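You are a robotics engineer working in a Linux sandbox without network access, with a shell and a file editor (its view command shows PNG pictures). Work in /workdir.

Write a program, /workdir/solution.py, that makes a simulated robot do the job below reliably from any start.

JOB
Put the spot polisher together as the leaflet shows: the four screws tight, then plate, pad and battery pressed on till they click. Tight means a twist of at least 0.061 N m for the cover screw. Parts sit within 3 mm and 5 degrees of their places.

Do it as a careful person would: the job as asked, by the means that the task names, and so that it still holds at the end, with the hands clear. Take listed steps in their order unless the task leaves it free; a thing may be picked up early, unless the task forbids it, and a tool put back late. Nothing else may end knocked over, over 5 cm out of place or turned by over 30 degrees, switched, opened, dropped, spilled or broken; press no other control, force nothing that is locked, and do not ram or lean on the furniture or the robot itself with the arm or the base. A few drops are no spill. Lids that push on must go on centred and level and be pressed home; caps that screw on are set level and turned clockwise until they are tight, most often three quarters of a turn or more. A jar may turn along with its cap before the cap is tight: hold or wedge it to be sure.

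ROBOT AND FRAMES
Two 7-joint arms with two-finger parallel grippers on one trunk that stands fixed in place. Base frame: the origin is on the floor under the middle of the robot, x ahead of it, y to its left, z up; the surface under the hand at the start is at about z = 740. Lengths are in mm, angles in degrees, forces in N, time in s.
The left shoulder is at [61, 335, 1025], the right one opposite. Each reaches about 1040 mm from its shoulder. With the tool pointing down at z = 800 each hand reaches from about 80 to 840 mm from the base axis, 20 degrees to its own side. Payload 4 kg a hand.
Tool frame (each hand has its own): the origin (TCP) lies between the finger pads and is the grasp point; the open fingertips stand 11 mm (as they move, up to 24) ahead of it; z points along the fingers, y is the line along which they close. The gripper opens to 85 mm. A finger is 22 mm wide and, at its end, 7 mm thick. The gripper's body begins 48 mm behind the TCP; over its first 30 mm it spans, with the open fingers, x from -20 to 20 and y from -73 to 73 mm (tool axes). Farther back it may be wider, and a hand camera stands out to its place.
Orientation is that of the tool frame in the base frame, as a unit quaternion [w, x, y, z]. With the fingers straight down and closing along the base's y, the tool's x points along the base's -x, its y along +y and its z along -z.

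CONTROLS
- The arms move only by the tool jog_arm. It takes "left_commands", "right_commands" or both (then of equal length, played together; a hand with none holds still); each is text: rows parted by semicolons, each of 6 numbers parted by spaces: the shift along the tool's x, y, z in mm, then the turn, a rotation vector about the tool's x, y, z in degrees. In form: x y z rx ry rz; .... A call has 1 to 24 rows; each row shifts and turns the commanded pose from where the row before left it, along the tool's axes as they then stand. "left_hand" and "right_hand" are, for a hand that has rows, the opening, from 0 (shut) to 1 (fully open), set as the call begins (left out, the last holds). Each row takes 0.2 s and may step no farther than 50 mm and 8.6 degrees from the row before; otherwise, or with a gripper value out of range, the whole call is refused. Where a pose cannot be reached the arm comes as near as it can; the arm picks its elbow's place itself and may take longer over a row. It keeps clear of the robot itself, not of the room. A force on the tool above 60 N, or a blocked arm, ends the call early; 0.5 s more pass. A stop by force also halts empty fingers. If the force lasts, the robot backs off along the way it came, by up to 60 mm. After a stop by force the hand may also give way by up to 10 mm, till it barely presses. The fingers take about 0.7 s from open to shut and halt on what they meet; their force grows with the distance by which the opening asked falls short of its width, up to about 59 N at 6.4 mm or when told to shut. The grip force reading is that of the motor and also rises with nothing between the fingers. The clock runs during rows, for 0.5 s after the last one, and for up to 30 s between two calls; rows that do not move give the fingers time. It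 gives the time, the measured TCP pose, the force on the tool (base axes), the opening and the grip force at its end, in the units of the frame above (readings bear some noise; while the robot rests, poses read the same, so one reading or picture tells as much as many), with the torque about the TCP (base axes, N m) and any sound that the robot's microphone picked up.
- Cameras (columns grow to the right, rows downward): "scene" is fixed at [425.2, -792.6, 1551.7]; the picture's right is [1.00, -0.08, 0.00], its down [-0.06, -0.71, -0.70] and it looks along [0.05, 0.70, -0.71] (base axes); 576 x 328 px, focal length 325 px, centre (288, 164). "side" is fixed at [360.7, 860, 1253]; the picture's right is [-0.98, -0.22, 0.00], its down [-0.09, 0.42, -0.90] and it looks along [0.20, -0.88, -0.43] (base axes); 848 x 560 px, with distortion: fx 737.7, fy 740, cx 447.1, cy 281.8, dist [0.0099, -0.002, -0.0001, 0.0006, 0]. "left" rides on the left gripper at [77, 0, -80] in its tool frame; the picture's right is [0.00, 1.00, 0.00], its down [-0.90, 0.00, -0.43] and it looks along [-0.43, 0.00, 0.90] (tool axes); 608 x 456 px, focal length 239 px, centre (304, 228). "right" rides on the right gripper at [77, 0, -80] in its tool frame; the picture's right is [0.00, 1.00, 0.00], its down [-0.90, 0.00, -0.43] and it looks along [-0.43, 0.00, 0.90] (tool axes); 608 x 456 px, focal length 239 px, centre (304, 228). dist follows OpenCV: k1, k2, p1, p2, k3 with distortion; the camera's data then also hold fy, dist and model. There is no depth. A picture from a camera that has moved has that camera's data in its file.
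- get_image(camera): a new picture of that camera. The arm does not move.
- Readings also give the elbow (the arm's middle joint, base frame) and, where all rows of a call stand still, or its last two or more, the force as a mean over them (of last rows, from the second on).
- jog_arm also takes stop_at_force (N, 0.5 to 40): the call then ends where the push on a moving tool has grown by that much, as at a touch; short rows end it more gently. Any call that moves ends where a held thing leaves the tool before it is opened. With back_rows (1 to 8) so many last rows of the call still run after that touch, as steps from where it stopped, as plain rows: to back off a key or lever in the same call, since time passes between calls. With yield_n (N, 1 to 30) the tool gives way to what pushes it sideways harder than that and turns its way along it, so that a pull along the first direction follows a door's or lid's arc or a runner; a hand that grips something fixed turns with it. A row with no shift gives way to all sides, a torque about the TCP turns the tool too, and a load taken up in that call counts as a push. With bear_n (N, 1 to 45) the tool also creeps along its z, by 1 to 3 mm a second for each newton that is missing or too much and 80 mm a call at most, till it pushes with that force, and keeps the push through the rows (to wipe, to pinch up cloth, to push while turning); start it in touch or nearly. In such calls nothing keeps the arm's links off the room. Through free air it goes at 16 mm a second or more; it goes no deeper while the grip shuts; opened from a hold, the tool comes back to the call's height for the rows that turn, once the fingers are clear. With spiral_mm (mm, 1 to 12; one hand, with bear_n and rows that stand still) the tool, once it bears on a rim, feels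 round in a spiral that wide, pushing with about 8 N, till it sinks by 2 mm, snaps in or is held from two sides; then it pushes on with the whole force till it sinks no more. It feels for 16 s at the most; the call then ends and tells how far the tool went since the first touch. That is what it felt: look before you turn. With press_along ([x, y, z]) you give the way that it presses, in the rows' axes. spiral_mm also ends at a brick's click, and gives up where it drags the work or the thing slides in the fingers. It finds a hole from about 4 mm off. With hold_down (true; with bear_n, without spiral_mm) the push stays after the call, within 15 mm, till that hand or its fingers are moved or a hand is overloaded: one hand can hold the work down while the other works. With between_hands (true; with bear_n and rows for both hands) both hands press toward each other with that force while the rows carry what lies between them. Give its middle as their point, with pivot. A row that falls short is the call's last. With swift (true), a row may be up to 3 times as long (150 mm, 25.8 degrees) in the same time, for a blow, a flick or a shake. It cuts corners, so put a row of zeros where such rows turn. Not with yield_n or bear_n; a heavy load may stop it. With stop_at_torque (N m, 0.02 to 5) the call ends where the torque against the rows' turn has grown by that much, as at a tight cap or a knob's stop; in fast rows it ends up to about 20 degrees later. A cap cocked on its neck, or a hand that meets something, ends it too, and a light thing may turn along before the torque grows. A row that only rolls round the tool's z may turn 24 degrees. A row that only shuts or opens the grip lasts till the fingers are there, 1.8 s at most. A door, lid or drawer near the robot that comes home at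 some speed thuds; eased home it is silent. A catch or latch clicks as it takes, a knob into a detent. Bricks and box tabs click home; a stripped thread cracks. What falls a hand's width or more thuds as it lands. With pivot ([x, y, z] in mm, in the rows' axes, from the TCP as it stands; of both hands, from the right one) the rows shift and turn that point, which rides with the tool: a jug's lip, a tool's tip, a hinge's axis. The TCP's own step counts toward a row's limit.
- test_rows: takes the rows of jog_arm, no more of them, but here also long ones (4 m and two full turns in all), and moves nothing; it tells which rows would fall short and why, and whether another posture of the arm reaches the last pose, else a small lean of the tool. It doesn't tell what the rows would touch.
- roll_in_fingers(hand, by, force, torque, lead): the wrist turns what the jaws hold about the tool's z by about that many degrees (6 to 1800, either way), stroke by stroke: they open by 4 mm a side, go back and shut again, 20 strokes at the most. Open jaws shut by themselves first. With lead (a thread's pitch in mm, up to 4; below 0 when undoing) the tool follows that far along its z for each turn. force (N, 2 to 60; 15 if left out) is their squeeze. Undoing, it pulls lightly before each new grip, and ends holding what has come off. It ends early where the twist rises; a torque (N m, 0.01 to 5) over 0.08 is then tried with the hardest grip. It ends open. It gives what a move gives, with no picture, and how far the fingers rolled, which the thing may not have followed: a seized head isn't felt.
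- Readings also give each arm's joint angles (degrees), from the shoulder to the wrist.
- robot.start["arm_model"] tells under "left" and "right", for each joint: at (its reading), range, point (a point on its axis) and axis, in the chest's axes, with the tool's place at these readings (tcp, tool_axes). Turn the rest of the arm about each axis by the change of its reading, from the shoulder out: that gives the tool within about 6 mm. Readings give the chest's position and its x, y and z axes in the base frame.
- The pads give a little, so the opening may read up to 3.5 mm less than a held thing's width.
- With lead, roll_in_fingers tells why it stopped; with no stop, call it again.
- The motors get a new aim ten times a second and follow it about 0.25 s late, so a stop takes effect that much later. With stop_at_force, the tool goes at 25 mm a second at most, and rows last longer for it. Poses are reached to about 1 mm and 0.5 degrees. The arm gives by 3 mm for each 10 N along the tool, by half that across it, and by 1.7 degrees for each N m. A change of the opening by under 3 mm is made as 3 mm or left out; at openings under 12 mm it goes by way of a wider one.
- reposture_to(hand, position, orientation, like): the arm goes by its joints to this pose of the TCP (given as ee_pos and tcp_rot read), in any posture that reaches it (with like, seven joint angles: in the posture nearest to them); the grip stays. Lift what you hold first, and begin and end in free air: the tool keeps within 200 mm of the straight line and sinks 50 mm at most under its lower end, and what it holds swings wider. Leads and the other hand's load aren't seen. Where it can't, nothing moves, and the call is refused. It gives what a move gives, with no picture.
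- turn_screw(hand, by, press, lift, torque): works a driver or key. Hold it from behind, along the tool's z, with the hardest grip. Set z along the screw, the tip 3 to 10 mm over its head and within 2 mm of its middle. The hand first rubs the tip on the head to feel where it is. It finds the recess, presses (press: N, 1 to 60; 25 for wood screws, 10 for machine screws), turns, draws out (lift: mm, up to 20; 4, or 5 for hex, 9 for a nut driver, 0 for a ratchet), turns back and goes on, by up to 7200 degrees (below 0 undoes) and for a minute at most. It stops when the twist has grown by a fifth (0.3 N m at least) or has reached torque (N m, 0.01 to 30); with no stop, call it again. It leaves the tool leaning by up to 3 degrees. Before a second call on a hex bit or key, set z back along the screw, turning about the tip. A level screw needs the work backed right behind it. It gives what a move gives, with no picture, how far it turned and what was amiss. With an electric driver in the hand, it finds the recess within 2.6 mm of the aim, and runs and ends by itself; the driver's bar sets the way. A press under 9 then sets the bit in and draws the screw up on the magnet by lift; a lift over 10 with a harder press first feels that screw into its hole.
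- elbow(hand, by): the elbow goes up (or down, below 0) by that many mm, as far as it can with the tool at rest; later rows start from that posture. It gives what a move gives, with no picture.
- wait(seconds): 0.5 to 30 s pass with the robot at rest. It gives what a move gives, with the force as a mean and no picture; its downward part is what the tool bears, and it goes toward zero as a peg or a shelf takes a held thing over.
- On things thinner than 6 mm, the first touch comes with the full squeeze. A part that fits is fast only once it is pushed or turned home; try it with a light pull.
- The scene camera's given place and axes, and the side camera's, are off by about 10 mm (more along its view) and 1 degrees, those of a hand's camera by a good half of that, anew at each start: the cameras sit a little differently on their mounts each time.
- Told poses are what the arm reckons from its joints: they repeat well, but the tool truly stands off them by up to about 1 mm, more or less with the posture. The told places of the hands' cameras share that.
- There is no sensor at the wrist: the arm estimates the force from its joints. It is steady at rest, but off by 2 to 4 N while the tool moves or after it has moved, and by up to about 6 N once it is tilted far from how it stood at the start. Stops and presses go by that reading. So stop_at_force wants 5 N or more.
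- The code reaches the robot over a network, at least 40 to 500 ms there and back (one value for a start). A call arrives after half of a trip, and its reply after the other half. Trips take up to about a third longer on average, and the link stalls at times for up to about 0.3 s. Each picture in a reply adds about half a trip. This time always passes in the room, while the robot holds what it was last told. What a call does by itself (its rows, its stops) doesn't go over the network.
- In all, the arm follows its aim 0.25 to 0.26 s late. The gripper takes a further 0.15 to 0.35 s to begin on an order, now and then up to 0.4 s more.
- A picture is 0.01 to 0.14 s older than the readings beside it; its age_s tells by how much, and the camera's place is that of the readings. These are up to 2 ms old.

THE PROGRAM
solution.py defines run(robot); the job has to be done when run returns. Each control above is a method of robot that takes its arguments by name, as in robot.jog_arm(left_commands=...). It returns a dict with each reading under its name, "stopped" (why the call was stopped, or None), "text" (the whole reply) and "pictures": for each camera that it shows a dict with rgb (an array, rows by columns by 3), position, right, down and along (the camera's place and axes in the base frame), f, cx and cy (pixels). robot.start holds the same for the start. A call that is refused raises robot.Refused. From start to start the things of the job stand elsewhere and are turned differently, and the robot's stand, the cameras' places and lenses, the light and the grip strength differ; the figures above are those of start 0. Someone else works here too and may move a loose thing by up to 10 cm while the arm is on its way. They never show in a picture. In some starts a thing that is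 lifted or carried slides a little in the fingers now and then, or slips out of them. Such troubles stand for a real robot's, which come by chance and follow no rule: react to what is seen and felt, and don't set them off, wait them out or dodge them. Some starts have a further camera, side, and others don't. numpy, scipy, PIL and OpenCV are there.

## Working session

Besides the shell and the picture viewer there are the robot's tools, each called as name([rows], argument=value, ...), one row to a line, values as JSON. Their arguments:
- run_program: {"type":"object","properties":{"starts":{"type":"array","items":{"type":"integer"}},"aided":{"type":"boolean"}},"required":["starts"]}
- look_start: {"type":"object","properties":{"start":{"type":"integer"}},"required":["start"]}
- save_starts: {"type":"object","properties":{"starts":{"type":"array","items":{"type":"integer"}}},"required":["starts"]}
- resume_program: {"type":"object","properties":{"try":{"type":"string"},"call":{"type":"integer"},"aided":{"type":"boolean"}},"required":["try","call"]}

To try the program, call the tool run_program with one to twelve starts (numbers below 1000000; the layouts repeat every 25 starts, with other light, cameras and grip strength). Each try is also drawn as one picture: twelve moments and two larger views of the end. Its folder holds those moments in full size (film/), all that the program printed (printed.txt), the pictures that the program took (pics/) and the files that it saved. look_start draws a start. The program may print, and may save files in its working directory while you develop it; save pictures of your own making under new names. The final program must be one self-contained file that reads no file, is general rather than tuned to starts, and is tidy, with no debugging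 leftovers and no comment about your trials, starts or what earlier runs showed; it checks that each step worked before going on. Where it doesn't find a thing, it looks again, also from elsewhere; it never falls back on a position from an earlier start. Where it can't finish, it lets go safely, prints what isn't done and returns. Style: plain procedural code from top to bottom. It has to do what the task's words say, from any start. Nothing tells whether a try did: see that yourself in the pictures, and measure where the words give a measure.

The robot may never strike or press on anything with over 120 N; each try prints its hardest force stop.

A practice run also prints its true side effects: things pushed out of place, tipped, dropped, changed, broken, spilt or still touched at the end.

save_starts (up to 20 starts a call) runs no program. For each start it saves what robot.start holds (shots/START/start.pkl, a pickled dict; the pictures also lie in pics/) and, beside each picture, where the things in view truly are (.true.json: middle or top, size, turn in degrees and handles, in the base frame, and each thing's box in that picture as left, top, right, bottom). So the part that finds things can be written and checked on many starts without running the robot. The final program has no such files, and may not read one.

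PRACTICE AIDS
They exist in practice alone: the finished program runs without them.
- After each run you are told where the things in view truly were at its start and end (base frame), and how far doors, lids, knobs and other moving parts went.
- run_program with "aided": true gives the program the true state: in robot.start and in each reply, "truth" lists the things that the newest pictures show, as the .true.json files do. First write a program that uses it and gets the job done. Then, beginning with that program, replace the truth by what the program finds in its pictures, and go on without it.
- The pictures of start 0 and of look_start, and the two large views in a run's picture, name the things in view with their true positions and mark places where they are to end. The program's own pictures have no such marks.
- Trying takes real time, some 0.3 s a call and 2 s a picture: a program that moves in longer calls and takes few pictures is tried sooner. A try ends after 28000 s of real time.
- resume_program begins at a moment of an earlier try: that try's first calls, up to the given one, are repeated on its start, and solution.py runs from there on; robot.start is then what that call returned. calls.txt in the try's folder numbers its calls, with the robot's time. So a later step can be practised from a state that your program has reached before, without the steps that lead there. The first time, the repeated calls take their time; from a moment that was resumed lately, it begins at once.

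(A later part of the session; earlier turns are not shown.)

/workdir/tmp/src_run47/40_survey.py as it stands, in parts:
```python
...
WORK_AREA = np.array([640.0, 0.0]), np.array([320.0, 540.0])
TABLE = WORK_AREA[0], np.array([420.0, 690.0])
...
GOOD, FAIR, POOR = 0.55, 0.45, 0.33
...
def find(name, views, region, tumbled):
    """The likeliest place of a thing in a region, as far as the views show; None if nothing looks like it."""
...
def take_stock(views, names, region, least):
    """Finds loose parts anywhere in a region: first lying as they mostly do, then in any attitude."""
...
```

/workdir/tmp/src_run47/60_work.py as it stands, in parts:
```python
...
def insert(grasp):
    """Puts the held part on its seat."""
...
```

```bash
cd /workdir; cat src/60_work.py
```

```text
# ---------------------------------------------------------------- taking and placing

TOUCH = 9.0
ADVANCE = 0.8 / 3


def withdraw(hand, width=None):
    """Opens the fingers if asked, and backs the hand out along them."""
    if width is not None:
        S["held"] = None
        stay(hand, width)
    move(hand, [S["aim"][hand] @ shift(z=-BACK_OFF)], 12, rests=2)
    resync(hand, where(hand))


def touch_table(hand, thing, T):
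    """Rests fingertips that are close above the table, or the block, on it, which fixes how deep they take a screw there.

    Gives their pose in the screw's frame."""
    height = carry(T, lift(corners(11, 11), tip_reach(8)))[:, 2].min() - (pocket()[2] if pocketed(thing) else S["table"])
    sunk = S["table"] + 3 * pocketed(thing) - carry(thing["pose"], thing["shape"]["skin"])[:, 2].min()
    if height + sunk < 1.2 and abs(sunk) < 1.2 or pocketed(thing):
        move(hand, [shift(z=-height - 2.5) @ T], 1.5, rests=2)
        T = shift(z=-height - sunk) @ T
    return inv(thing["pose"]) @ T


def close_on(grasp):
    """Shuts the fingers on a part, and tells whether they then stand as they should. A soft one is given time to settle."""
    hand = grasp["hand"]
    if "soft" in shape_of(grasp["name"]):
        stay(hand, grasp["width"])
        stay(hand, rows=3)
        if squeeze(hand) < 2:
            stay(hand, grasp["width"] - 3.5)
        return any(not stay(hand, rows=3)["stopped"] and 1 < squeeze(hand) < 7 for _ in range(4))
    stay(hand, 0)
    return opening(hand) > 3 if "rough" in grasp else -3.5 < opening(hand) - grasp["width"] < 2


def take(grasp):
    name, hand = grasp["name"], grasp["hand"]
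    thing = S["things"][name]
    travel(hand, thing["pose"] @ grasp["hold"] @ shift(z=-BACK_OFF), grasp["opening"])
    view, others = look(hand), all_but(name)
    adjust([(view, thing)], [(thing, [0.8, 0.8, 0.2, 0.2, 0.2, 1.5])], others, (3, 2, 1.5))
    backdrop(view, others)
    evidence = max(merit([view], thing["shape"], thing["pose"]), clarity([view], thing, others))
    if evidence + ALLOWANCE * pocketed(thing) < POOR and len(seen_edges(view, thing, others)) > 30:
        raise Trouble("the %s is no longer where it was" % name)
    T = thing["pose"] @ grasp["hold"]
    move(hand, [T @ shift(z=-20), T], 10, rests=2, stop_at_force=TOUCH)
    short = carry(inv(T), S["aim"][hand][:3, 3])
    if norm(short) > 2:
        withdraw(hand)
        raise Trouble("the fingers met something on their way to the %s" % name)
    T = T @ shift(short[0], 0, short[2])
    hold = touch_table(hand, thing, T) if name in SCREWS else inv(thing["pose"]) @ T
    if not close_on(grasp):
        withdraw(hand, grasp["opening"])
        raise Trouble("the fingers did not close on the %s as they should" % name)
    S["held"] = dict(hand=hand, name=name, hold=hold, width=opening(hand))
    arrive(hand, move(hand, [shift(z=25) @ S["aim"][hand]], 8, rests=1))
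    resync(hand, where(hand))


def hover(goal):
    """Brings the held part over its goal, just clear of what is there. Gives the height."""
    hand, name, hold = (S["held"][key] for key in ("hand", "name", "hold"))
    points = np.vstack([gripper(round(opening(hand)))["skin"], carry(inv(hold), shape_of(name)["skin"])])
    rise = max(12.0, rise_needed(goal @ hold, points, roof(all_but(name), 8)) - 3)
    travel(hand, shift(z=rise) @ goal @ hold)
    return rise


def check_hold():
    """Finds from a picture how the hand stands to the polisher, and how the part sits in the fingers."""
    hand, name, hold = (S["held"][key] for key in ("hand", "name", "hold"))
    view, shape, others, fits = look(hand), shape_of(name), all_but(name), []
    if "soft" in shape:
        return
    starts = [(abs(twist) / 200, inv(hold) @ turn(z=twist)) for twist in (range(-12, 13, 4) if shape["turns"] == 4 else [0])]
    if name not in SCREWS:
        starts += [(0.2, shift(x, 0, z) @ inv(hold)) for x in (-2.5, 0, 2.5) for z in (0, 3)]
    for doubt, pose in starts:
        thing = dict(shape=shape, pose=view["tool"] @ pose, grip=view["tool"] @ shift(z=tip_reach(opening(hand)) - 5))
        adjust([(view, thing)], [(thing, [0.6, 0.2, 0.4, 0.3, 1, 2])], others, (3, 2, 1.5, 1.5))
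        fits.append((clarity([view], thing, others) - doubt, thing["pose"]))
    S["held"]["hold"] = inv(max(fits, key=lambda fit: fit[0])[1]) @ view["tool"]


def lower(goal, rise, further):
    """Lowers the held part to its goal till it touches. Gives how far above the goal it stays."""
    hand, T = S["held"]["hand"], goal @ S["held"]["hold"]
    move(hand, [shift(z=rise - 5) @ T, shift(z=-further) @ T], 10, rests=2, stop_at_force=TOUCH)
    return where(hand)[2, 3] - T[2, 3]


def approach(hand, T, width):
    """Brings the empty fingers just above a pose. Gives the force that the arm reads there, in free air."""
    travel(hand, shift(z=20) @ T, width)
    look(hand)
    return np.array(move(hand, [shift(z=4) @ T], rests=3)[hand + "_mean force"])


def bear_down(hand, T, zero, depth, hardest=52):
    """Pushes straight down from T, harder and harder, till something clicks. Gives the aims on the way."""
    trail = [T, shift(z=-2) @ T]
    while not S["clicked"] and len(trail) < 30:
        reply = jog(hand, trail[-1:] * 3)
        force, astray = reply[hand + "_mean force"] - zero, (where(hand) - T)[:3, 3]
        if reply["stopped"]:
            return [S["aim"][hand]]
        if force[2] > hardest or astray[2] < -depth:
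            return trail
        trail.append(shift(*0.12 * force[:2] - 0.6 * astray[:2], -3 if force[2] < hardest - 10 else -1.5) @ trail[-1])
    return trail[:-1]


def peck(goal, rise):
    """Tries a part on the spots round its seat, without dragging it. Gives whether it went in."""
    hand, name, T = S["held"]["hand"], S["held"]["name"], goal @ S["held"]["hold"]
    entered = T[2, 3] - goal[2, 3] + seats(name)[0][2, 3] + shape_of(name)["entry"]
    for spot in (0, 0), (1.8, 0), (-1.8, 0), (0, 1.6), (0, -1.6), (3.2, 0), (-3.2, 0):
        aim = shift(*carry(turn(z=heading(T[:3, 0])), (*spot, 0))) @ T
        move(hand, [shift(z=rise - 4) @ aim])
        move(hand, [aim], 1.5, rests=2, stop_at_force=TOUCH)
        if where(hand)[2, 3] < entered:
            return True
        arrive(hand, move(hand, [shift(z=rise) @ aim], 10, rests=2))
        look(hand)
    return False


def ease(goal, rise, may_feel):
    """Lowers a part onto its seat, feeling round for it if it catches. Gives whether it got there."""
    hand, shape, T = S["held"]["hand"], shape_of(S["held"]["name"]), goal @ S["held"]["hold"]
    zero = np.array(S["reading"][hand + "_force"])
    high = lower(goal, rise, 0 if "drops" in shape else 2)
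    if high > 1.3 and may_feel and "soft" not in shape:
        stay(hand, rows=3, bear_n=8, spiral_mm=3, press_along=(-T[2, :3]).tolist())
        high = where(hand)[2, 3] - T[2, 3] - 0.5
        if high < -1 and "drops" in shape:
            move(hand, [shift(z=-high) @ where(hand)], rests=1)
    if high > 1.3 and not S["clicked"] and "soft" not in shape:
        arrive(hand, move(hand, [shift(z=rise) @ T], 10, rests=2))
        resync(hand, where(hand))
        return False
    if "tippy" in shape:
        bear_down(hand, T, zero, shape["click"] + 2)
        move(hand, [shift(z=where(hand)[2, 3] - T[2, 3] + 1) @ T], 8, rests=1)
    return True


def insert(grasp):
    """Puts the held part on its seat."""
    name, hand, goal = grasp["name"], grasp["hand"], grasp["goal"]
    shape = shape_of(name)
    for may_feel in [False] if "entry" in shape else ["click" not in shape, True]:
        rise = hover(goal)
        check_hold()
        T = goal @ S["held"]["hold"]
        if not np.isfinite(strain(hand, T)) or apart(T, goal @ grasp["hold"])[1] > 15:
            break
        if peck(goal, rise) if "entry" in shape else ease(goal, rise, may_feel):
            sunk = goal[2, 3] - seats(name)[0][2, 3] + S["clicked"] * shape.get("click", 0)
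            S["things"][name].update(pose=shift(z=-sunk) @ goal, placed=True)
            return
    raise Trouble("the %s does not go onto its seat" % name)


def set_down(goal, width):
    hand, name = S["held"]["hand"], S["held"]["name"]
    lower(goal, hover(goal), 1)
    S["things"][name]["pose"] = goal
    withdraw(hand, width)


def unload():
    """Puts down, at a clear spot, a part that could not be seated."""
    if S["held"]:
        hand, name, hold, width = (S["held"][key] for key in ("hand", "name", "hold", "width"))
        span = max(width, shape_of(name)["grips"][0]["width"] * ("soft" in shape_of(name)))
        choices = stagings(name, hold, [(spot, np.zeros(12)) for spot in free_spots(name)])
        choices = [(cost + rise, shift(z=rise) @ P) for cost, P in choices for rise in (0, 2, 6)]
        end = cheapest(hand, dict(span=span, width=width), hold, choices, room_for(name))
        if not np.isfinite(end["cost"]):
            raise Lost("there is nowhere to put the %s down" % name)
        set_down(end["goal"], end["release"])


def shove(hand, start, end):
    travel(hand, shift(z=25) @ start, 0)
    look(hand)
    move(hand, [start], 10, rests=2, stop_at_force=TOUCH)
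    if where(hand)[2, 3] < start[2, 3] + 4:
        move(hand, [end], 10, stop_at_force=1.5 * TOUCH)
    move(hand, [shift(z=30) @ S["aim"][hand]], 10, rests=2)
    resync(hand, where(hand))


def coax(name):
    """Works a part that has fallen into the gear recess onto its seat, with the shut fingertips bearing on its top."""
    thing, seat = S["things"][name], seats(name)[0][:2, 3]
    top, drag = summit(thing), seat - middle(thing)[:2] - 12 * thing["pose"][:2, 2]
    ends = [lift([seat + off / max(1, norm(off) / 9)], top[2] + tip_reach(0))[0] for off in top[:2] - seat + [0 * drag, drag]]
    choices = [(hand, tool_pose(ends[0], heading(drag) + side)) for hand in HANDS for side in (90, -90)]
    hand, T = min(choices, key=lambda choice: strain(*choice))
    approach(hand, T, 0)
    move(hand, [shift(z=-2) @ T], 1.5, rests=1, stop_at_force=TOUCH)
    move(hand, [shift(*ends[1] - ends[0]) @ S["aim"][hand]], 0.8, rests=3, bear_n=6)
    stay(hand, rows=3, bear_n=15, spiral_mm=3)
    S["aim"][hand] = where(hand)
    withdraw(hand)


# ---------------------------------------------------------------- the steps of the job

def seated(name):
    """Whether a part was seen on its seat. If so, its pose is set to that."""
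    thing, shape = S["things"][name], shape_of(name)
    for P in seats(name):
        P = min((P @ turn(z=360 * k / shape["turns"]) for k in range(shape["turns"])), key=lambda Q: apart(Q, thing["pose"])[1])
        across = norm((middle(thing) - carry(P, shape["middle"]))[:2])
        above = carry(thing["pose"], shape["skin"])[:, 2].max() - P[2, 3] - shape["size"][2]
        sinks = shape.get("click", 0) + shape.get("thread", 0)
        aligned = tilt(thing) < 6 and (shape["turns"] > 1 or apart(P, thing["pose"])[1] < 3.5)
        if across < 2.2 and -2 - sinks < above < 1.8 and aligned:
            thing.update(pose=P, placed=True)
            return True
    return False


def set_aside(name, shunned):
    """Moves a loose thing from beside a hemmed-in part to a clear spot. Gives whether there was one to move."""
    for other in neighbours(name, 90):
        if other not in (note[0] for note in shunned):
            shunned.append((other, None))
            locate(other)
            grasp = plan(other, [], due=False)
            if grasp:
                take(grasp)
                set_down(grasp["goal"], grasp["release"])
                return True
    return False


def mount(name, shunned):
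    """Looks at a part and, unless it is seated, does the next thing that brings it there."""
    views = locate(name)
    if seated(name):
        return True
    notice_newcomers(name, views)
    grasp = plan(name, shunned, bold=pocketed(S["things"][name]))
    sunken = name == "red bearing" and norm((middle(S["things"][name]) - seats(name)[0][:3, 3])[:2]) < 17
    if not grasp and sunken and len(shunned) % 4 < 3:
        shunned.append((None, np.zeros(3)))
        coax(name)
        return False
    if not grasp and set_aside(name, shunned):
        return False
    drift = next((step for hand, step in shunned[::-1] if hand is None), np.zeros(3))
    push = plan_shove(name, drift) if not grasp and len(shunned) % 4 < 3 else None
    if push:
        shunned.append((None, unit((push[2] - push[1])[:3, 3])))
        shove(*push)
        return False
    grasp = grasp or plan(name, shunned, bold=True)
    if not grasp:
        shunned.append((None, drift))
        raise Trouble("there is no way to get at the %s" % name)
    shunned.append((grasp["hand"], S["things"][name]["pose"] @ grasp["hold"]))
    S["clicked"] = False
    take(grasp)
    if grasp["final"]:
        insert(grasp)
        withdraw(grasp["hand"], grasp["release"])
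    else:
        shunned.clear()
        set_down(grasp["goal"], grasp["release"])
    return False


def stroke(name, height, aside):
    """A hand and its poses for a third of a turn clockwise about a screw, at a height above the cover's underside."""
    place = np.r_[S["things"][name]["pose"][:2, 3], S["things"]["cover"]["pose"][2, 3] + height]
    inward, choices = heading(S["things"]["body"]["pose"][:3, 3] - place), []
    for hand, (facing, side) in itertools.product(HANDS, ((0, -aside), (180, aside))):
        arc = [tool_pose(place, inward + facing + angle) @ shift(x=side) for angle in range(60, -61, -20)]
        choices.append((max(strain(hand, T) for T in arc) - 0.3 * (hand in S["busy"]), hand, arc))
    return min(choices, key=lambda choice: choice[0])[1:]


def twirl(name, strokes):
    """Turns a screw by the sides of its head, the fingertips skimming the cover. Gives the grip of each stroke that held."""
    hand, arc = stroke(name, 5.5 + tip_reach(8), 6)
    travel(hand, shift(z=25) @ arc[3], 14)
    look(hand)
    move(hand, [shift(z=15) @ arc[3], shift(z=-3) @ arc[3]], 10, rests=1, stop_at_force=TOUCH)
    felt = where(hand)[2, 3] - arc[3][2, 3]
    if felt > 2.5:
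        withdraw(hand)
        raise Trouble("the fingers met something on their way to %s" % name)
    arc = [shift(z=felt + 0.2) @ T for T in arc]
    jog(hand, arc[3::-1], swift=True)
    grips = []
    while len(grips) < strokes and not jog(hand, [S["aim"][hand], *arc[1:]], 0, swift=True)["stopped"] and opening(hand) > 6:
        grips.append(squeeze(hand))
        if jog(hand, [S["aim"][hand], *arc[-2::-1]], 13, swift=True)["stopped"]:
            break
        if apart(where(hand), S["aim"][hand])[0] > 1.2:
            resync(hand, where(hand))
            move(hand, arc[:1])
    withdraw(hand, 13)
    return grips


def wring(name):
    """Twists a screw with the shut fingertips bearing on its head, which needs no strong grip."""
    hand, arc = stroke(name, 11 + tip_reach(0), 0)
    load = bear_down(hand, arc[0], approach(hand, arc[0], 0), 3, 44)[-1] @ inv(arc[0])
    for _ in range(3):
        arrive(hand, move(hand, [load @ arc[0], load @ arc[-1], shift(z=4) @ arc[-1], shift(z=4) @ arc[0]], 8))
    withdraw(hand)


def thread_left(name):
    """How far a screw's head still stands above the cover."""
    thing, others = S["things"][name], all_but(name)
    views = look_around(carry(thing["pose"], [(0, 0, 24)]), name)
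    for view in views:
        backdrop(view, others)
    home = thing["pose"].copy()
    home[2, 3] = S["things"]["body"]["pose"][2, 3] + thing["shape"]["seat"][2, 3] - thing["shape"]["thread"]
    poses = np.array([shift(z=rise) @ home for rise in np.arange(-0.5, 8, 0.5)])
    thing["pose"] = poses[np.argmax(glance(views, thing["shape"], poses, 0.5))]
    adjust([(view, thing) for view in views], [(thing, [0.3, 0.3, 1, 0, 0, 0])], others, (2, 1.5, 1.5))
    return thing["pose"][2, 3] - home[2, 3]


def run_down(name, rounds):
    """Turns a screw in till its head is seen to lie on the cover. One that the fingers miss is put in anew."""
    if rounds and not rounds[-1] and not mount(name, []):
        return False
    height = thread_left(name) if rounds and rounds[-1] else shape_of(name)["thread"]
    if height > 0.5:
        rounds.append(twirl(name, round(height / ADVANCE) + 1))
    return height <= 0.5


def tighten(name, rounds):
    """Twists a screw that is down till the fingers have slid round its head for two turns.

    They slide at about 0.003 N m for each newton of their grip, or of their push on the head."""
    rounds.append(twirl(name, 6 - sum(map(len, rounds))))
    grips = sum(rounds, [])
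    if len(grips) < 6 and len(rounds) < 4:
        return False
    if len(grips) < 6 or min(grips[3:]) < 44:
        wring(name)
    return True


def press(name, shunned):
    """Presses a seated part down with the fingertips, harder and harder, till it clicks."""
    if S["clicked"]:
        return mount(name, shunned) and S["clicked"]
    if shunned and not mount(name, shunned):
        return False
    thing = S["things"][name]
    width, top = thing["shape"]["press"]
    place = carry(thing["pose"], (0, 0, top + tip_reach(width)))
    choices = [(hand, tool_pose(place, yaw)) for hand in HANDS for yaw in range(-90, 91, 30)]
    hand, T = min(choices, key=lambda choice: strain(*choice))
    trail = bear_down(hand, T, approach(hand, T, width), thing["shape"]["click"] + 6)
    move(hand, [*trail[::-2], shift(z=25) @ T], rests=2)
    resync(hand, where(hand))
    shunned.append((hand, T))
    return False


def persist(step, name, tries):
    """Repeats a step till it has checked out."""
    notes = []
    for _ in range(tries):
        try:
            unload()
            if step(name, notes):
                return
        except Trouble as trouble:
            print("%s; trying again" % trouble)
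    raise Lost("the work on the %s does not check out" % name)


def look_over(_, views):
    S["things"].clear()
    views += survey(950 - 3 * len(views) % 40, 5 * len(views) % 50)
    calibrate(S["first views"] + views)
    take_stock(S["first views"] + views, EASIEST_FIRST, WORK_AREA, FAIR)
    return True


def begin(robot):
    S.clear()
    S.update(robot=robot, reading=dict(robot.start), rng=np.random.default_rng(0), table=740.0, things={}, missed=[],
             held=None, clicked=False, busy=set(HANDS), offset={hand: np.zeros(3) for hand in HANDS},
             shoulder={hand: np.array([61.0, 335.0 * SIDE[hand], 1025.0]) for hand in HANDS})
    pictures = robot.start["pictures"]
    S["aim"] = {hand: where(hand) for hand in HANDS}
    S["lens"] = {hand: dict(pose=inv(where(hand) @ MOUNT) @ told_pose(pictures[hand])) for hand in HANDS}
    S["first views"] = [develop(hand, pictures[hand], where(hand), opening(hand)) for hand in HANDS]


def finish():
    """Leaves nothing in the fingers and both hands clear of the work."""
    for _ in range(3):
        try:
            unload()
            for hand in HANDS:
                travel(hand, PARKING[hand], 85)
            return
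        except (Trouble, Lost) as trouble:
            print(trouble)


STEPS = [(look_over, "table", 3), *((mount, name, 14) for name in ("red bearing", "spindle", "cover", *SCREWS)),
         *((step, name, 10) for step in (run_down, tighten) for name in SCREWS),
         *((mount, name, 14) for name in ("blue bearing", "spacer", "counterweight", "shroud")),
         *((step, name, tries) for name in ("plate", "pad", "battery") for step, tries in ((mount, 14), (press, 8)))]


def run(robot):
    begin(robot)
    for number, step in enumerate(STEPS):
        try:
            persist(*step)
        except Lost as reason:
            undone = ["%s %s" % (left.__name__.replace("_", " "), name) for left, name, _ in STEPS[number:]]
            print("Stopped: %s. Not done: %s." % (reason, ", ".join(undone)))
            break
    else:
        print("The spot polisher is assembled.")
    finish()
```

```bash
cd /workdir; cat src/45_ways.py; cat src/20_arm.py
```

```text
# ---------------------------------------------------------------- getting about

def roof(things, margin):
    """The relief of the things, and of those that went missing, widened on all sides by a margin."""
    size = 2 * int(margin / 2) + 1
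    return cv2.dilate(relief(things + S["missed"]), cv2.getStructuringElement(cv2.MORPH_ELLIPSE, (size, size)))


def rise_needed(T, points, ceiling):
    points = carry(T, points)
    return max(0.0, (ceiling[cells(points)] + 12 - points[:, 2]).max())


def within_reach(hand, T):
    """The pose, drawn in toward the shoulder if the arm would be overstretched."""
    span = T[:3, 3] - WRIST * T[:3, 2] - S["shoulder"][hand]
    spare = np.sqrt(729 ** 2 - span[2] ** 2) - norm(span[:2])
    return shift(*unit(span[:2]) * min(spare, 0)) @ T


def reposture(hand, T, angles):
    x, y, z, w = Rotation.from_matrix(T[:3, :3]).as_quat()
    reply = call("reposture_to", hand=hand, position=T[:3, 3].tolist(), orientation=[w, x, y, z], like=angles.tolist())
    S["aim"][hand] = where(hand)
    arrive(hand, reply)


def unwind(hand):
    """Lifts an arm whose shoulder or wrist has turned over, or is at a stop, and parks it in its usual posture."""
    angles, usual = np.array(S["reading"][hand + "_joint angles"]), np.array([0, 25, 0, 85, 0, 70, 0.0])
    if min(angles[1], angles[5]) < 0 or np.abs(angles).max() > 174.3:
        for height in 920, 1000, 1260 + WRIST * S["aim"][hand][2, 2]:
            move(hand, [within_reach(hand, shift(z=max(0, height - S["aim"][hand][2, 3])) @ S["aim"][hand])])
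        angles = np.array(S["reading"][hand + "_joint angles"])
        if angles[5] < 0 or np.abs(angles[4:]).max() > 165:
            for step in np.linspace(angles, np.r_[angles[:4], usual[4:]], 11)[1:]:
                with contextlib.suppress(Trouble):
                    reposture(hand, joint_pose(hand, step), step)
        reposture(hand, PARKING[hand], usual)


def travel(hand, target, width=None):
    """Takes the hand, and what it holds, to a pose: straight up, over what lies between, and straight down."""
    other = HANDS[hand == "left"]
    if other in S["busy"] and target is not PARKING[hand]:
        travel(other, PARKING[other])
        S["busy"].remove(other)
    S["busy"].add(hand)
    unwind(hand)
    held = S["held"] if S["held"] and S["held"]["hand"] == hand else None
    points = [gripper(round(w))["skin"] for w in (opening(hand), width) if w is not None]
    if held:
        points.append(carry(inv(held["hold"]), shape_of(held["name"])["skin"]))
    ceiling, points = roof(all_but(held and held["name"]), 22), np.vstack(points)
    if norm((target - S["aim"][hand])[:2, 3]) > 25:
        ceiling = np.maximum(ceiling, S["table"] + (35 if held else 80))
    poses = [S["aim"][hand], *way(hand, S["aim"][hand], target)]
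    own = np.array([T[2, 3] for T in poses])
    needs = np.array([rise_needed(T, points, ceiling) for T in poses])
    heights = np.pad(np.where(needs > 0, own + needs, 0), 1)
    heights = np.maximum(own, np.max([heights[:-2], heights[1:-1], heights[2:]], axis=0))
    heights = np.minimum(np.maximum.accumulate(heights), np.maximum.accumulate(heights[::-1])[::-1])
    stops = [within_reach(hand, shift(z=z - T[2, 3]) @ T) for T, z in zip(poses, heights)] + [target]
    if width is not None and needs[0] > 0:
        arrive(hand, move(hand, stops[:1]))
    arrive(hand, move(hand, stops, 25 if held else 48, width, rests=2))
    resync(hand, where(hand))


def arrive(hand, reply):
    """Checks that a move ended where it should, and that what the hand held is still there."""
    held = S["held"]
    if held and held["hand"] == hand:
        thing = S["things"][held["name"]]
        thing["pose"] = where(hand) @ inv(held["hold"])
        if opening(hand) < min(0.45 * held["width"], held["width"] - 3) or squeeze(hand) < 0.7:
            thing["pose"] = rest(thing["shape"], thing["pose"][None], relief(all_but(held["name"])))[0]
            S["held"] = None
            raise Trouble("the %s slipped out" % held["name"])
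    if reply["stopped"]:
        raise Trouble("the %s arm was stopped: %s" % (hand, reply["stopped"]))


PARKING = {hand: tool_pose((380, 500 * SIDE[hand], 1000), 20 * SIDE[hand]) for hand in HANDS}
STATIONS = [(480, 400, 0, 0), (690, 400, 0, 22), (720, 200, 0, 25), (680, 10, 0, 25), (500, 30, -50, 0), (470, 200, 0, 0)]


def look(hand):
    """A view from a hand's camera. The fixed things that it shows correct the hand's reckoning."""
    view = develop(hand, S["robot"].get_image(camera=hand)["pictures"][hand], where(hand), opening(hand))
    resync(hand, view["tool"])
    if S["things"]:
        reckoned = view["pose"]
        view["pose"] = shift(*-S["offset"][hand]) @ reckoned
        sights = [(view, S["things"][name]) for name in FIXTURES[:3]]
        adjust(sights, [(view, [0.8, 0.8, 0.6, 0, 0, 0])], all_but(), (4, 2, 1.5, 1.5))
        change = shift(*(view["pose"] - reckoned)[:3, 3])
        S["offset"][hand], S["aim"][hand] = carry(change, S["offset"][hand]), change @ S["aim"][hand]
        view["tool"] = view["gripper"]["pose"] = change @ view["tool"]
    return view


def survey(height, aside=0):
    """Views of the whole table from both hands."""
    views = []
    for hand in HANDS:
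        for x, y, yaw, lean in STATIONS:
            travel(hand, tool_pose((x - aside, SIDE[hand] * (y + aside), height), SIDE[hand] * yaw, lean), 85)
            views.append(look(hand))
    return views


def viewpoint(hand, points, bearing, others, ceiling):
    """A handy pose from which the camera sees most of the points, from the side that the bearing names if it can."""
    point, choices = points.mean(axis=0), []
    for slant, distance, yaw, lean in itertools.product((36, 22, 8), (150, 190, 240), range(-120, 121, 30), (0, 15, 30, 45)):
        T = tool_pose((0, 0, 0), yaw, lean)
        eye = point + distance * (turn(z=bearing) @ turn(y=slant))[:3, 2]
        T[:3, 3] = eye - carry(T, MOUNT[:3, 3])
        x, y, z = carry(inv(T @ MOUNT), point)
        if abs(x) < 0.8 * z and -0.5 * z < y < 0.1 * z:
            choices.append((strain(hand, T) + (36 - slant) / 12 + distance / 50 + apart(T, S["aim"][hand])[1] / 60, T, eye))
    for cost, T, eye in sorted(choices, key=lambda choice: choice[0]):
        if np.isfinite(cost) and not rise_needed(T, gripper(85)["skin"], ceiling) and hidden(points, eye, others).mean() < 0.45:
            return T


def nearer_hand(point):
    if len(S["busy"]) == 1 and norm((point - S["shoulder"][min(S["busy"])])[:2]) < 640:
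        return min(S["busy"])
    return HANDS[int(point[1] < 0)]


def crown(thing):
    """Some points on the upper third of a thing."""
    points = carry(thing["pose"], thing["shape"]["skin"])
    points = points[points[:, 2] > points[:, 2].max() - 0.35 * np.ptp(points[:, 2])]
    return points[::len(points) // 30 + 1] + UP


def look_around(points, but=None):
    """Close views of some points from three sides."""
    hand, views, ceiling = nearer_hand(points[0]), [], roof(all_but(), 22)
    start = heading((S["aim"][hand] @ MOUNT)[:3, 3] - points[0])
    for bearing in start + np.array([0, 120, 240]):
        T = viewpoint(hand, points, bearing, all_but(but), ceiling)
        if T is not None:
            travel(hand, T, 85)
            views.append(look(hand))
    return views


def cocked(views, shape, poses):
    """The pose, among these and any near them, that agrees best with the views; it need not rest on anything."""
    for reach in 4, 4, 2.5, 1.5, 1:
        poses = np.vstack([poses, shake(shape, np.repeat(poses, 40, axis=0), reach, True)])
        poses = poses[np.argsort(-glance(views, shape, poses, reach / 3))[:15]]
    return poses[0]


def recognise(name, views, known):
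    """The part as close views show it best: near where it was known to be, or else farther off."""
    shape, others = known["shape"], all_but(name)
    for view in views:
        backdrop(view, others)
    raised = np.array([shift(z=rise) @ known["pose"] for rise in np.arange(0, 26, 1.5)])
    starts = raised[sorted({0, np.argmax(glance(views, shape, raised, 1))})]
    best = max((settle(views, dict(known, pose=pose), others) for pose in starts), key=lambda thing: thing["merit"])
    if known.get("placed"):
        other = settle(views, dict(known, pose=cocked(views, shape, raised)), others)
        best = other if other["merit"] > best["merit"] + 0.04 else best
        best["merit"] += ALLOWANCE
    place = middle(known)[:2]
    for reach, tumbled in (15, False), (25, True), (200, False), (200, True):
        if reach < 100 or best["merit"] < GOOD:
            found = find(name, views, (place, np.full(2, reach)), tumbled)
            if found and found["merit"] > max(best["merit"] + (0.04 if tumbled else 0.01), GOOD * (reach > 100)):
                best = found
    return best


def neighbours(name, reach):
    """The loose things within some reach of a part, the nearest first."""
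    place = middle(S["things"][name])
    near = {other: norm(middle(thing) - place) for other, thing in S["things"].items()
            if other not in (name, *FIXTURES) and not thing.get("placed")}
    return sorted((other for other in near if near[other] < reach), key=near.get)


def notice_newcomers(name, views):
    """Follows the loose things that have been moved up to a part since they were last seen."""
    for other in neighbours(name, 200):
        own = settle(views, dict(S["things"][other]), all_but(other))["merit"]
        found = find(other, views, (middle(S["things"][name])[:2], np.full(2, 85.0)), False) if own < FAIR else None
        if found and found["merit"] > max(GOOD, own + 0.2):
            S["things"][other] = found


def nooks():
    """Places beside and within the fixed things that are hard to see from afar."""
    return [carry(S["things"][name]["pose"], [spot]) for name, spot in (
        ("block", (0, -35, 24)), ("block", (-60, 20, 5)), ("body", (70, -200, 5)), ("body", (70, -30, 5)), ("body", (0, 0, 130)),
        ("body", (-70, -30, 5)), ("body", (-70, -220, 5)))]


def locate(name):
    """Brings a part's pose up to date from close by, and gives the views. One that has gone is looked for everywhere."""
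    hunts = [lambda: survey(950, 0), *(functools.partial(look_around, spot) for spot in nooks()), lambda: survey(920, 50)]
    if name not in S["things"]:
        hunts.insert(0, hunts.pop(1))
    rounds = (WORK_AREA, FAIR), (TABLE, FAIR), (WORK_AREA, POOR)
    for (region, least), hunt in (rounds[0], None), *itertools.product(rounds, hunts):
        if hunt:
            take_stock(hunt(), [name], region, least)
        for _ in range(3):
            known = S["things"].get(name)
            if not known:
                break
            views = look_around(crown(known), name)
            found = recognise(name, views, known) if views else None
            S["missed"].append(S["things"].pop(name))
            if found and found["merit"] > least:
                S["things"][name] = found
                if norm(middle(found) - middle(known)) < 20:
                    S["missed"].clear()
                    return views
    raise Lost("the %s is nowhere to be seen" % name)


# ---------------------------------------------------------------- arms

def posture(hand, T):
    """Shoulder-to-wrist distance, forearm roll, wrist bend and hand roll with the elbow up."""
    z = T[:3, 2]
    span = T[:3, 3] - WRIST * z - S["shoulder"][hand]
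    reach = norm(span)
    along = min((reach ** 2 + 420.8 ** 2 - 314.3 ** 2) / (2 * reach), 420.0)
    hinge = unit(np.cross(UP, span))
    elbow = (along * span + np.sqrt(420.8 ** 2 - along ** 2) * np.cross(span, hinge)) / reach
    forearm = unit(span - elbow)
    bend_axis = unit(np.cross(forearm, z))
    roll = heading([bend_axis @ -T[:3, 1], bend_axis @ -T[:3, 0]])
    return reach, angle_between(hinge, bend_axis), angle_between(forearm, z), roll


def strain(hand, T):
    """How awkward a pose is for an arm; infinite where it is out of reach."""
    reach, forearm_roll, bend, roll = posture(hand, T)
    wrist = T[:3, 3] - WRIST * T[:3, 2]
    if not (330 < reach < 724 and forearm_roll < 100 and 22 < bend < 111 and wrist[0] > 230):
        return np.inf
    return (roll / 150) ** 4 + (forearm_roll / 100) ** 2 + max(0, reach - 680) / 60 + max(0, 34 - bend) / 12


def call(name, **args):
    try:
        reply = getattr(S["robot"], name)(**args)
    except S["robot"].Refused as refusal:
        raise Trouble("a move was refused: %s" % refusal)
    S["reading"].update({k: v for k, v in reply.items() if k.startswith(HANDS)})
    S["clicked"] |= "snap" in str(reply.get("heard"))
    return reply


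def where(hand):
    w, x, y, z = S["reading"][hand + "_tcp_rot"]
    T = shift(*S["offset"][hand] + S["reading"][hand + "_ee_pos"])
    T[:3, :3] = Rotation.from_quat([x, y, z, w]).as_matrix()
    return T


def opening(hand):
    return S["reading"][hand + "_grip_width"]


def squeeze(hand):
    return S["reading"][hand + "_grip_force"]


def jog(hand, poses, width=None, **options):
    """Plays the poses as rows. Gives the last reply; it is marked as stopped if the arm fell short."""
    for first in range(0, len(poses), 24):
        stops = [S["aim"][hand], *poses[first:first + 24]]
        steps = [inv(A) @ B for A, B in zip(stops, stops[1:])]
        args = {hand + "_commands": "; ".join(" ".join("%.3f" % v for v in (*T[:3, 3], *rotvec(T))) for T in steps), **options}
        if width is not None and first == 0:
            args[hand + "_hand"] = float(np.clip(width / 85, 0, 1))
        reply = call("jog_arm", **args)
        S["aim"][hand] = stops[-1]
        if reply["stopped"] or "out of reach" in reply["text"]:
            S["aim"][hand] = where(hand)
            return dict(reply, stopped=reply["stopped"] or "out of reach")
    return reply


def stay(hand, width=None, rows=1, **options):
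    return jog(hand, [S["aim"][hand]] * rows, width, **options)


def resync(hand, T):
    """In free air, brings the reckoned aim back to the pose at which the tool is found."""
    off, twist = apart(T, S["aim"][hand])
    aim = T.copy() if twist > 0.4 else S["aim"][hand].copy()
    aim[:3, 3] = T[:3, 3] if off > 1 else (T[:3, 3] + S["aim"][hand][:3, 3]) / 2
    S["aim"][hand] = aim


def between(A, B, stride=45.0, extra=0.0, upright=0.0):
    """Poses along the straight way from A to B. extra adds whole turns about the vertical; upright lessens the lean midway."""
    leans = [rotvec(swing(-UP, T[:3, 2])) for T in (A, B)]
    yaws = [heading((turn(*-lean) @ T)[:3, 0]) for lean, T in zip(leans, (A, B))]
    spin = wrap(yaws[1] - yaws[0]) + extra
    tipping = norm(leans[1] - leans[0]) + upright * (norm(leans[0]) + norm(leans[1]))
    count = int(max(norm(B[:3, 3] - A[:3, 3]) / stride, (tipping + abs(spin)) / 8.3)) + 1
    return [shift(*A[:3, 3] + t * (B[:3, 3] - A[:3, 3]))
            @ turn(*(leans[0] + t * (leans[1] - leans[0])) * (1 - upright * np.sin(np.pi * t) ** 0.5))
            @ turn(z=yaws[0] + t * spin + 180) @ DOWN for t in np.arange(1, count + 1) / count]


def way(hand, A, B):
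    """The way from A to B on which the wrist does not pass through straight, nor the hand roll past its stop."""
    least = min(20, posture(hand, A)[2] - 3)
    for upright in 0, 0.5, 1:
        poses = between(A, B, 40, 0, upright)
        _, forearm_rolls, bends, rolls = np.array([posture(hand, T) for T in poses]).T
        if bends.min() > least and forearm_rolls.max() < 120:
            break
    rolled = np.unwrap([SIDE[hand] * S["reading"][hand + "_joint angles"][6], *rolls], period=360)
    return between(A, B, 40, 360 * round((rolled[-1] - rolls[-1]) / 360), upright)


def joint_pose(hand, angles):
    """The tool's pose at these joint angles."""
    start = S["robot"].start
    model, T, tool = start["arm_model"][hand], shift(*start["chest position"]), shift(*start["arm_model"][hand]["tcp"])
    T[:3, :3], tool[:3, :3] = np.transpose(start["chest axes"]), np.transpose(model["tool_axes"])
    for point, axis, change in zip(model["point"], model["axis"], angles - model["at"]):
        T = T @ shift(*point) @ turn(*change * np.array(axis)) @ inv(shift(*point))
    return T @ tool


def move(hand, targets, stride=45.0, width=None, rests=0, **options):
    """Goes through the targets on straight ways, and rests there for some rows. Gives the reply."""
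    stops = [S["aim"][hand], *targets]
    poses = [T for A, B in zip(stops, stops[1:]) for T in between(A, B, stride)]
    return jog(hand, poses + poses[-1:] * rests, width, **options)
```

```bash
cd /workdir; cat > tmp/e48.py <<'EOF'
import sys; sys.path.insert(0,'dev'); from ed import *
f='src/45_ways.py'
sub(f,'''        if reach < 100 or best["merit"] < GOOD:
            found = find(name, views, (place, np.full(2, reach)), tumbled)
            if found and found["merit"] > max(best["merit"] + (0.04 if tumbled else 0.01), GOOD * (reach > 100)):
                best = found
''','''        if reach < 100 or best["merit"] < GOOD:
            found = find(name, views, (place, np.full(2, reach)), tumbled)
            least = 0 if reach < 100 else np.clip(best["merit"] + 0.1, FAIR, GOOD)
            if found and found["merit"] > max(best["merit"] + (0.04 if tumbled else 0.01), least):
                best = found
''')
sub(f,'''        ("block", (0, -35, 24)), ("block", (-60, 20, 5)), ("body", (70, -200, 5)), ("body", (70, -30, 5)), ("body", (0, 0, 130)),
        ("body", (-70, -30, 5)), ("body", (-70, -220, 5)))]
''','''        ("block", (0, -35, 24)), ("block", (-60, 20, 5)), ("key stand", (-65, 20, 5)), ("body", (-70, -220, 5)),
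        ("body", (-70, -30, 5)), ("body", (0, 0, 130)), ("body", (70, -30, 5)), ("body", (70, -200, 5)), ("block", (60, 0, 5)),
        ("key stand", (20, -105, 5)))]
''')
sub(f,'''    rounds = (WORK_AREA, FAIR), (TABLE, FAIR), (WORK_AREA, POOR)
    for (region, least), hunt in (rounds[0], None), *itertools.product(rounds, hunts):
        if hunt:
            take_stock(hunt(), [name], region, least)
''','''    rounds = (WORK_AREA, FAIR, FAIR), (TABLE, POOR, FAIR), (WORK_AREA, POOR, POOR)
    for (region, hint, least), hunt in (rounds[0], None), *itertools.product(rounds, hunts):
        if hunt:
            take_stock(hunt(), [name], region, hint)
''')
EOF
python3 tmp/e48.py; python3 dev/build.py; cat dev/off.py; cat tmp/x_pocket.py; cat dev/build.py; grep -n "" runs/047_start9908/calls.txt | sed -n '240,280p' | cut -c1-110
```

```text
import sys,glob,pickle,time,os
sys.path.insert(0,'/workdir/dev')
from PIL import Image, ImageDraw
for _p in sorted(glob.glob('/workdir/src/*.py')): exec(compile(open(_p).read(),_p,'exec'))
from an import montage
np.set_printoptions(precision=2,suppress=True,linewidth=170)
NAMES={'small red bearing':'red bearing','spindle gear':'spindle','gear cover':'cover','cover screw':'screw','large blue bearing':'blue bearing','spindle spacer':'spacer','brass counterweight':'counterweight','head shroud':'shroud','backing plate':'plate','spot pad':'pad','slim battery pack':'battery'}
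def reset():
    S.clear(); M=shift(77,0,-80); M[:3,:3]=np.array([[0,1,0],[-0.9026,0,-0.4305],[-0.4305,0,0.9026]]).T
    S.update(offset={h:np.zeros(3) for h in HANDS},clicked=False,missed=[],bias={h:np.zeros(3) for h in HANDS},lens={h:dict(pose=np.eye(4)) for h in HANDS},things={},table=740.,rng=np.random.default_rng(0),shoulder={h:np.array([61,335.*SIDE[h],1025]) for h in HANDS})
def mk(o):
    p=dict(o['pic'])
    if p['rgb'].ndim<3: p['rgb']=cv2.imdecode(p['rgb'],1)
    v=develop(o['hand'],p,o['tool'],o['width']); v['rgb']=p['rgb']; v['truth']=o.get('truth'); v['read']=o['tool']; return v
def lviews(run,name):
    O=pickle.load(open(f'/workdir/runs/{run}/{name}.pkl','rb'))
    if name=='survey':
        for o in O[:2]: S['bias'][o['hand']]=(told_pose(o['pic'])@inv(MOUNT))[:3,3]-o['tool'][:3,3]
    return [mk(o) for o in O]
def truth(start):
    out={}
    for f in glob.glob(f'/workdir/shots/{start%25}/pics/*.true.json'):
        import json
        j=json.load(open(f))
        for t in (j if isinstance(j,list) else j.get('things',j)): out[(t['name'],tuple(t['centre']))]=t
    return list(out.values())
def overlay(v,things,s=3,crop=None,pad=10,others=(),size=450):
    U=[project(v,carry(t['pose'],seen_edges(v,t,[o for o in others if o is not t])[:,:3])) for t in things]
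    u=np.vstack(U)
    if len(u)==0: return Image.new('RGB',(10,10))
    if crop is None: lo=np.floor(u.min(0)-pad).astype(int);hi=np.ceil(u.max(0)+pad).astype(int)
    else: lo,hi=np.array(crop[:2]),np.array(crop[2:])
    s=min(s,size/max(hi-lo))
    im=Image.fromarray(v['rgb']).crop((*lo,*hi));im=im.resize((int(im.width*s),int(im.height*s)),Image.BICUBIC);d=ImageDraw.Draw(im)
    for a,b in (u-lo+.5)*s: d.point((a,b),fill=(255,0,0)); d.point((a+1,b),fill=(0,255,0)); d.point((a,b+1),fill=(0,255,255))
    return im

RUNS=['008_start%d'%k for k in (0,1,4,5,6,7,9,14,17,18,20,22)]
def truths(V):
    out={}
    for v in V:
        for t in v['truth'] or []: out[(t['name'],)+tuple(np.round(np.array(t['centre'])/ (1 if t['name']=='cover screw' else 1e4)))]=t
    return list(out.values())
def true_fixture(T):
    H=np.array([t['centre'] for t in T if t['name']=='tee hex key'][0])+[-25,435,0]; H[2]=740
    return {k:dict(shape=SHAPES[k],pose=shift(*H+d)) for k,d in (('body',[0,0,0]),('key stand',[0,-390,0]),('block',[130,-350,0]))}
def mid(t): return carry(t['pose'],t['shape']['middle'])
def tilt(t): return angle_between(t['pose'][:3,2],UP)
def restore(run):
    reset(); V=lviews(run,'survey'); d=pickle.load(open(f'/workdir/tmp/{run}.pkl','rb'))
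    for h in HANDS: S['lens'][h]['pose']=d['lens'][h]
    for v,p in zip(V,d['views']): v['pose']=p
    S['table']=d['table']; S['things']={k:dict(shape=shape_of(k),pose=p) for k,p in d['things'].items()}
    return V
def best_views(V,x,n=2):
    sc=[len(seen_edges(v,x,[t for t in S['things'].values() if t is not x]))/norm(camera(v)[:3,3]-mid(x))**2 for v in V]
    return [V[i] for i in np.argsort(sc)[::-1][:n]]
def load(run,n,state=True):
    d=pickle.load(open(f'/workdir/runs/{run}/v{n:04d}.pkl','rb'))
    if state:
        reset(); S.update({k:d[k] for k in ('table','held','offset','lens','aim','reading','busy')}); S['things']={k:dict(shape=shape_of(k),pose=p) for k,p in d['things'].items()}
    fs=sorted((f for f in glob.glob(f'/workdir/runs/{run}/pics/*.png') if '/000_' not in f),key=lambda f:int(os.path.basename(f).split('_')[0]))
    k=len(fs)-len(numbers(run)); f=fs[(k if k>2 else 0)+numbers(run).index(n)]; assert d['hand'] in f[-10:]
    rgb=np.array(Image.open(f).convert('RGB')); P=d['pose']
    v=develop(d['hand'],dict(rgb=rgb,position=P[:3,3],right=P[:3,0],down=P[:3,1],along=P[:3,2],f=d['f'],cx=d['centre'][0]+.5,cy=d['centre'][1]+.5),d['tool'],d['width'])
    v['pose']=P; v['tool']=v['gripper']['pose']=d['tool']; v['rgb']=rgb; v['truth']=d['truth']; v['n']=n; v['held']=d['held']; v['things']=d['things']
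    return v
def numbers(run): return sorted(int(f[-8:-4]) for f in glob.glob(f'/workdir/runs/{run}/v[0-9]*.pkl'))
def before(run,n,k=3):
    N=[m for m in numbers(run) if m<=n][-k:]; return [load(run,m) for m in N]
def sheet(ims,cols,path='/workdir/tmp/a.png'):
    w=max(i.width for i in ims)+4; h=max(i.height for i in ims)+4; M=Image.new('RGB',(w*cols,h*((len(ims)+cols-1)//cols)))
    for k,i in enumerate(ims): M.paste(i,(k%cols*w,k//cols*h))
    M.save(path)
def crop(v,point,r=60,s=3,things=(),others=()):
    u=np.round(project(v,np.array(point,float))).astype(int); im=Image.fromarray(v['rgb']).crop((u[0]-r,u[1]-r,u[0]+r,u[1]+r)).resize((int(2*r*s),)*2,Image.BICUBIC); d=ImageDraw.Draw(im)
    for t in things:
        for a,b in (project(v,carry(t['pose'],seen_edges(v,t,[o for o in others if o is not t])[:,:3]))-u+r+.5)*s: d.point((a,b),fill=(255,0,0)); d.point((a+1,b),fill=(255,0,0))
    return im
PICOFF=2

def fish(_, notes):
    name = next((n for n in SCREWS if n in S['things'] and pocketed(S['things'][n])), 'screw 4')
    log('  fishing', name, name in S['things'] and pocketed(S['things'][name]))
    locate(name)
    thing = S['things'][name]
    g = plan(name, [], bold=pocketed(thing))
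    if not g or not pocketed(thing): raise Trouble('no plan or not pocketed')
    take(g); hand = g['hand']
    goal = seats(name)[0] @ shift(z=10); goal[:3, :3] = g['goal'][:3, :3]
    hover(goal); check_hold()
    D['k'] = D.get('k', 0) + 1
    rng = np.random.default_rng(D['k'] + int(opening(hand) * 1000 + squeeze(hand) * 10))
    P = shift(*pocket() + (rng.uniform(-5, 5), rng.uniform(-8, 8), -17)) @ turn(z=heading(goal[:3, 0])) @ turn(x=rng.choice([0, 8, -8]))
    set_down(P, 20)
    return True
STEPS[:] = [STEPS[0]] + [(fish, 'screw 4', 3)] * 3
# usage: build.py [final] | [resume=RUN/sNNNN.pkl] [until=NAME] [extra dev files]
import sys,glob
a=dict(x.split('=') for x in sys.argv[1:] if '=' in x)
parts=sorted(glob.glob('/workdir/src/*.py'))+([] if 'final' in sys.argv else ['/workdir/dev/log.py'])+['/workdir/'+x for x in sys.argv[1:] if x.endswith('.py')]
s=''.join(open(p).read() for p in parts)
if 'final' not in sys.argv: s+='\nRESUME,UNTIL,LIMIT,SKIP=%r,%r,%s,%r\n'%(a.get('resume'),a.get('until'),a.get('limit',400),a.get('skip','').split(','))
compile(s,'solution.py','exec'); open('/workdir/solution.py','w').write(s)
240:240 580.4 s jog_arm
241:241 580.5 s get_image
242:242 583.3 s jog_arm
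243:243 583.4 s get_image
244:244 586.1 s jog_arm
245:245 586.2 s get_image
246:246 589.8 s jog_arm
247:247 589.9 s get_image
248:248 593.0 s jog_arm
249:249 593.1 s get_image
250:250 596.3 s jog_arm
251:251 598.6 s jog_arm
252:252 598.7 s get_image
253:253 601.5 s jog_arm
254:254 601.6 s get_image
255:255 604.5 s jog_arm
256:256 604.6 s get_image
257:257 607.3 s jog_arm
258:258 607.4 s get_image
259:259 611.1 s jog_arm
260:260 611.2 s get_image
261:261 614.3 s jog_arm
262:262 614.4 s get_image
263:263 624.5 s jog_arm
264:264 624.6 s get_image
265:265 626.1 s jog_arm
266:266 628.2 s jog_arm
267:267 628.3 s get_image
268:268 629.4 s jog_arm
269:269 632.4 s jog_arm
270:270 632.5 s get_image
271:271 635.7 s jog_arm
272:272 638.1 s jog_arm
273:273 638.2 s get_image
274:274 639.6 s jog_arm
275:275 644.0 s jog_arm
276:276 644.1 s get_image
277:277 645.2 s jog_arm
278:278 649.1 s jog_arm
279:279 649.2 s get_image
280:280 652.0 s jog_arm
```

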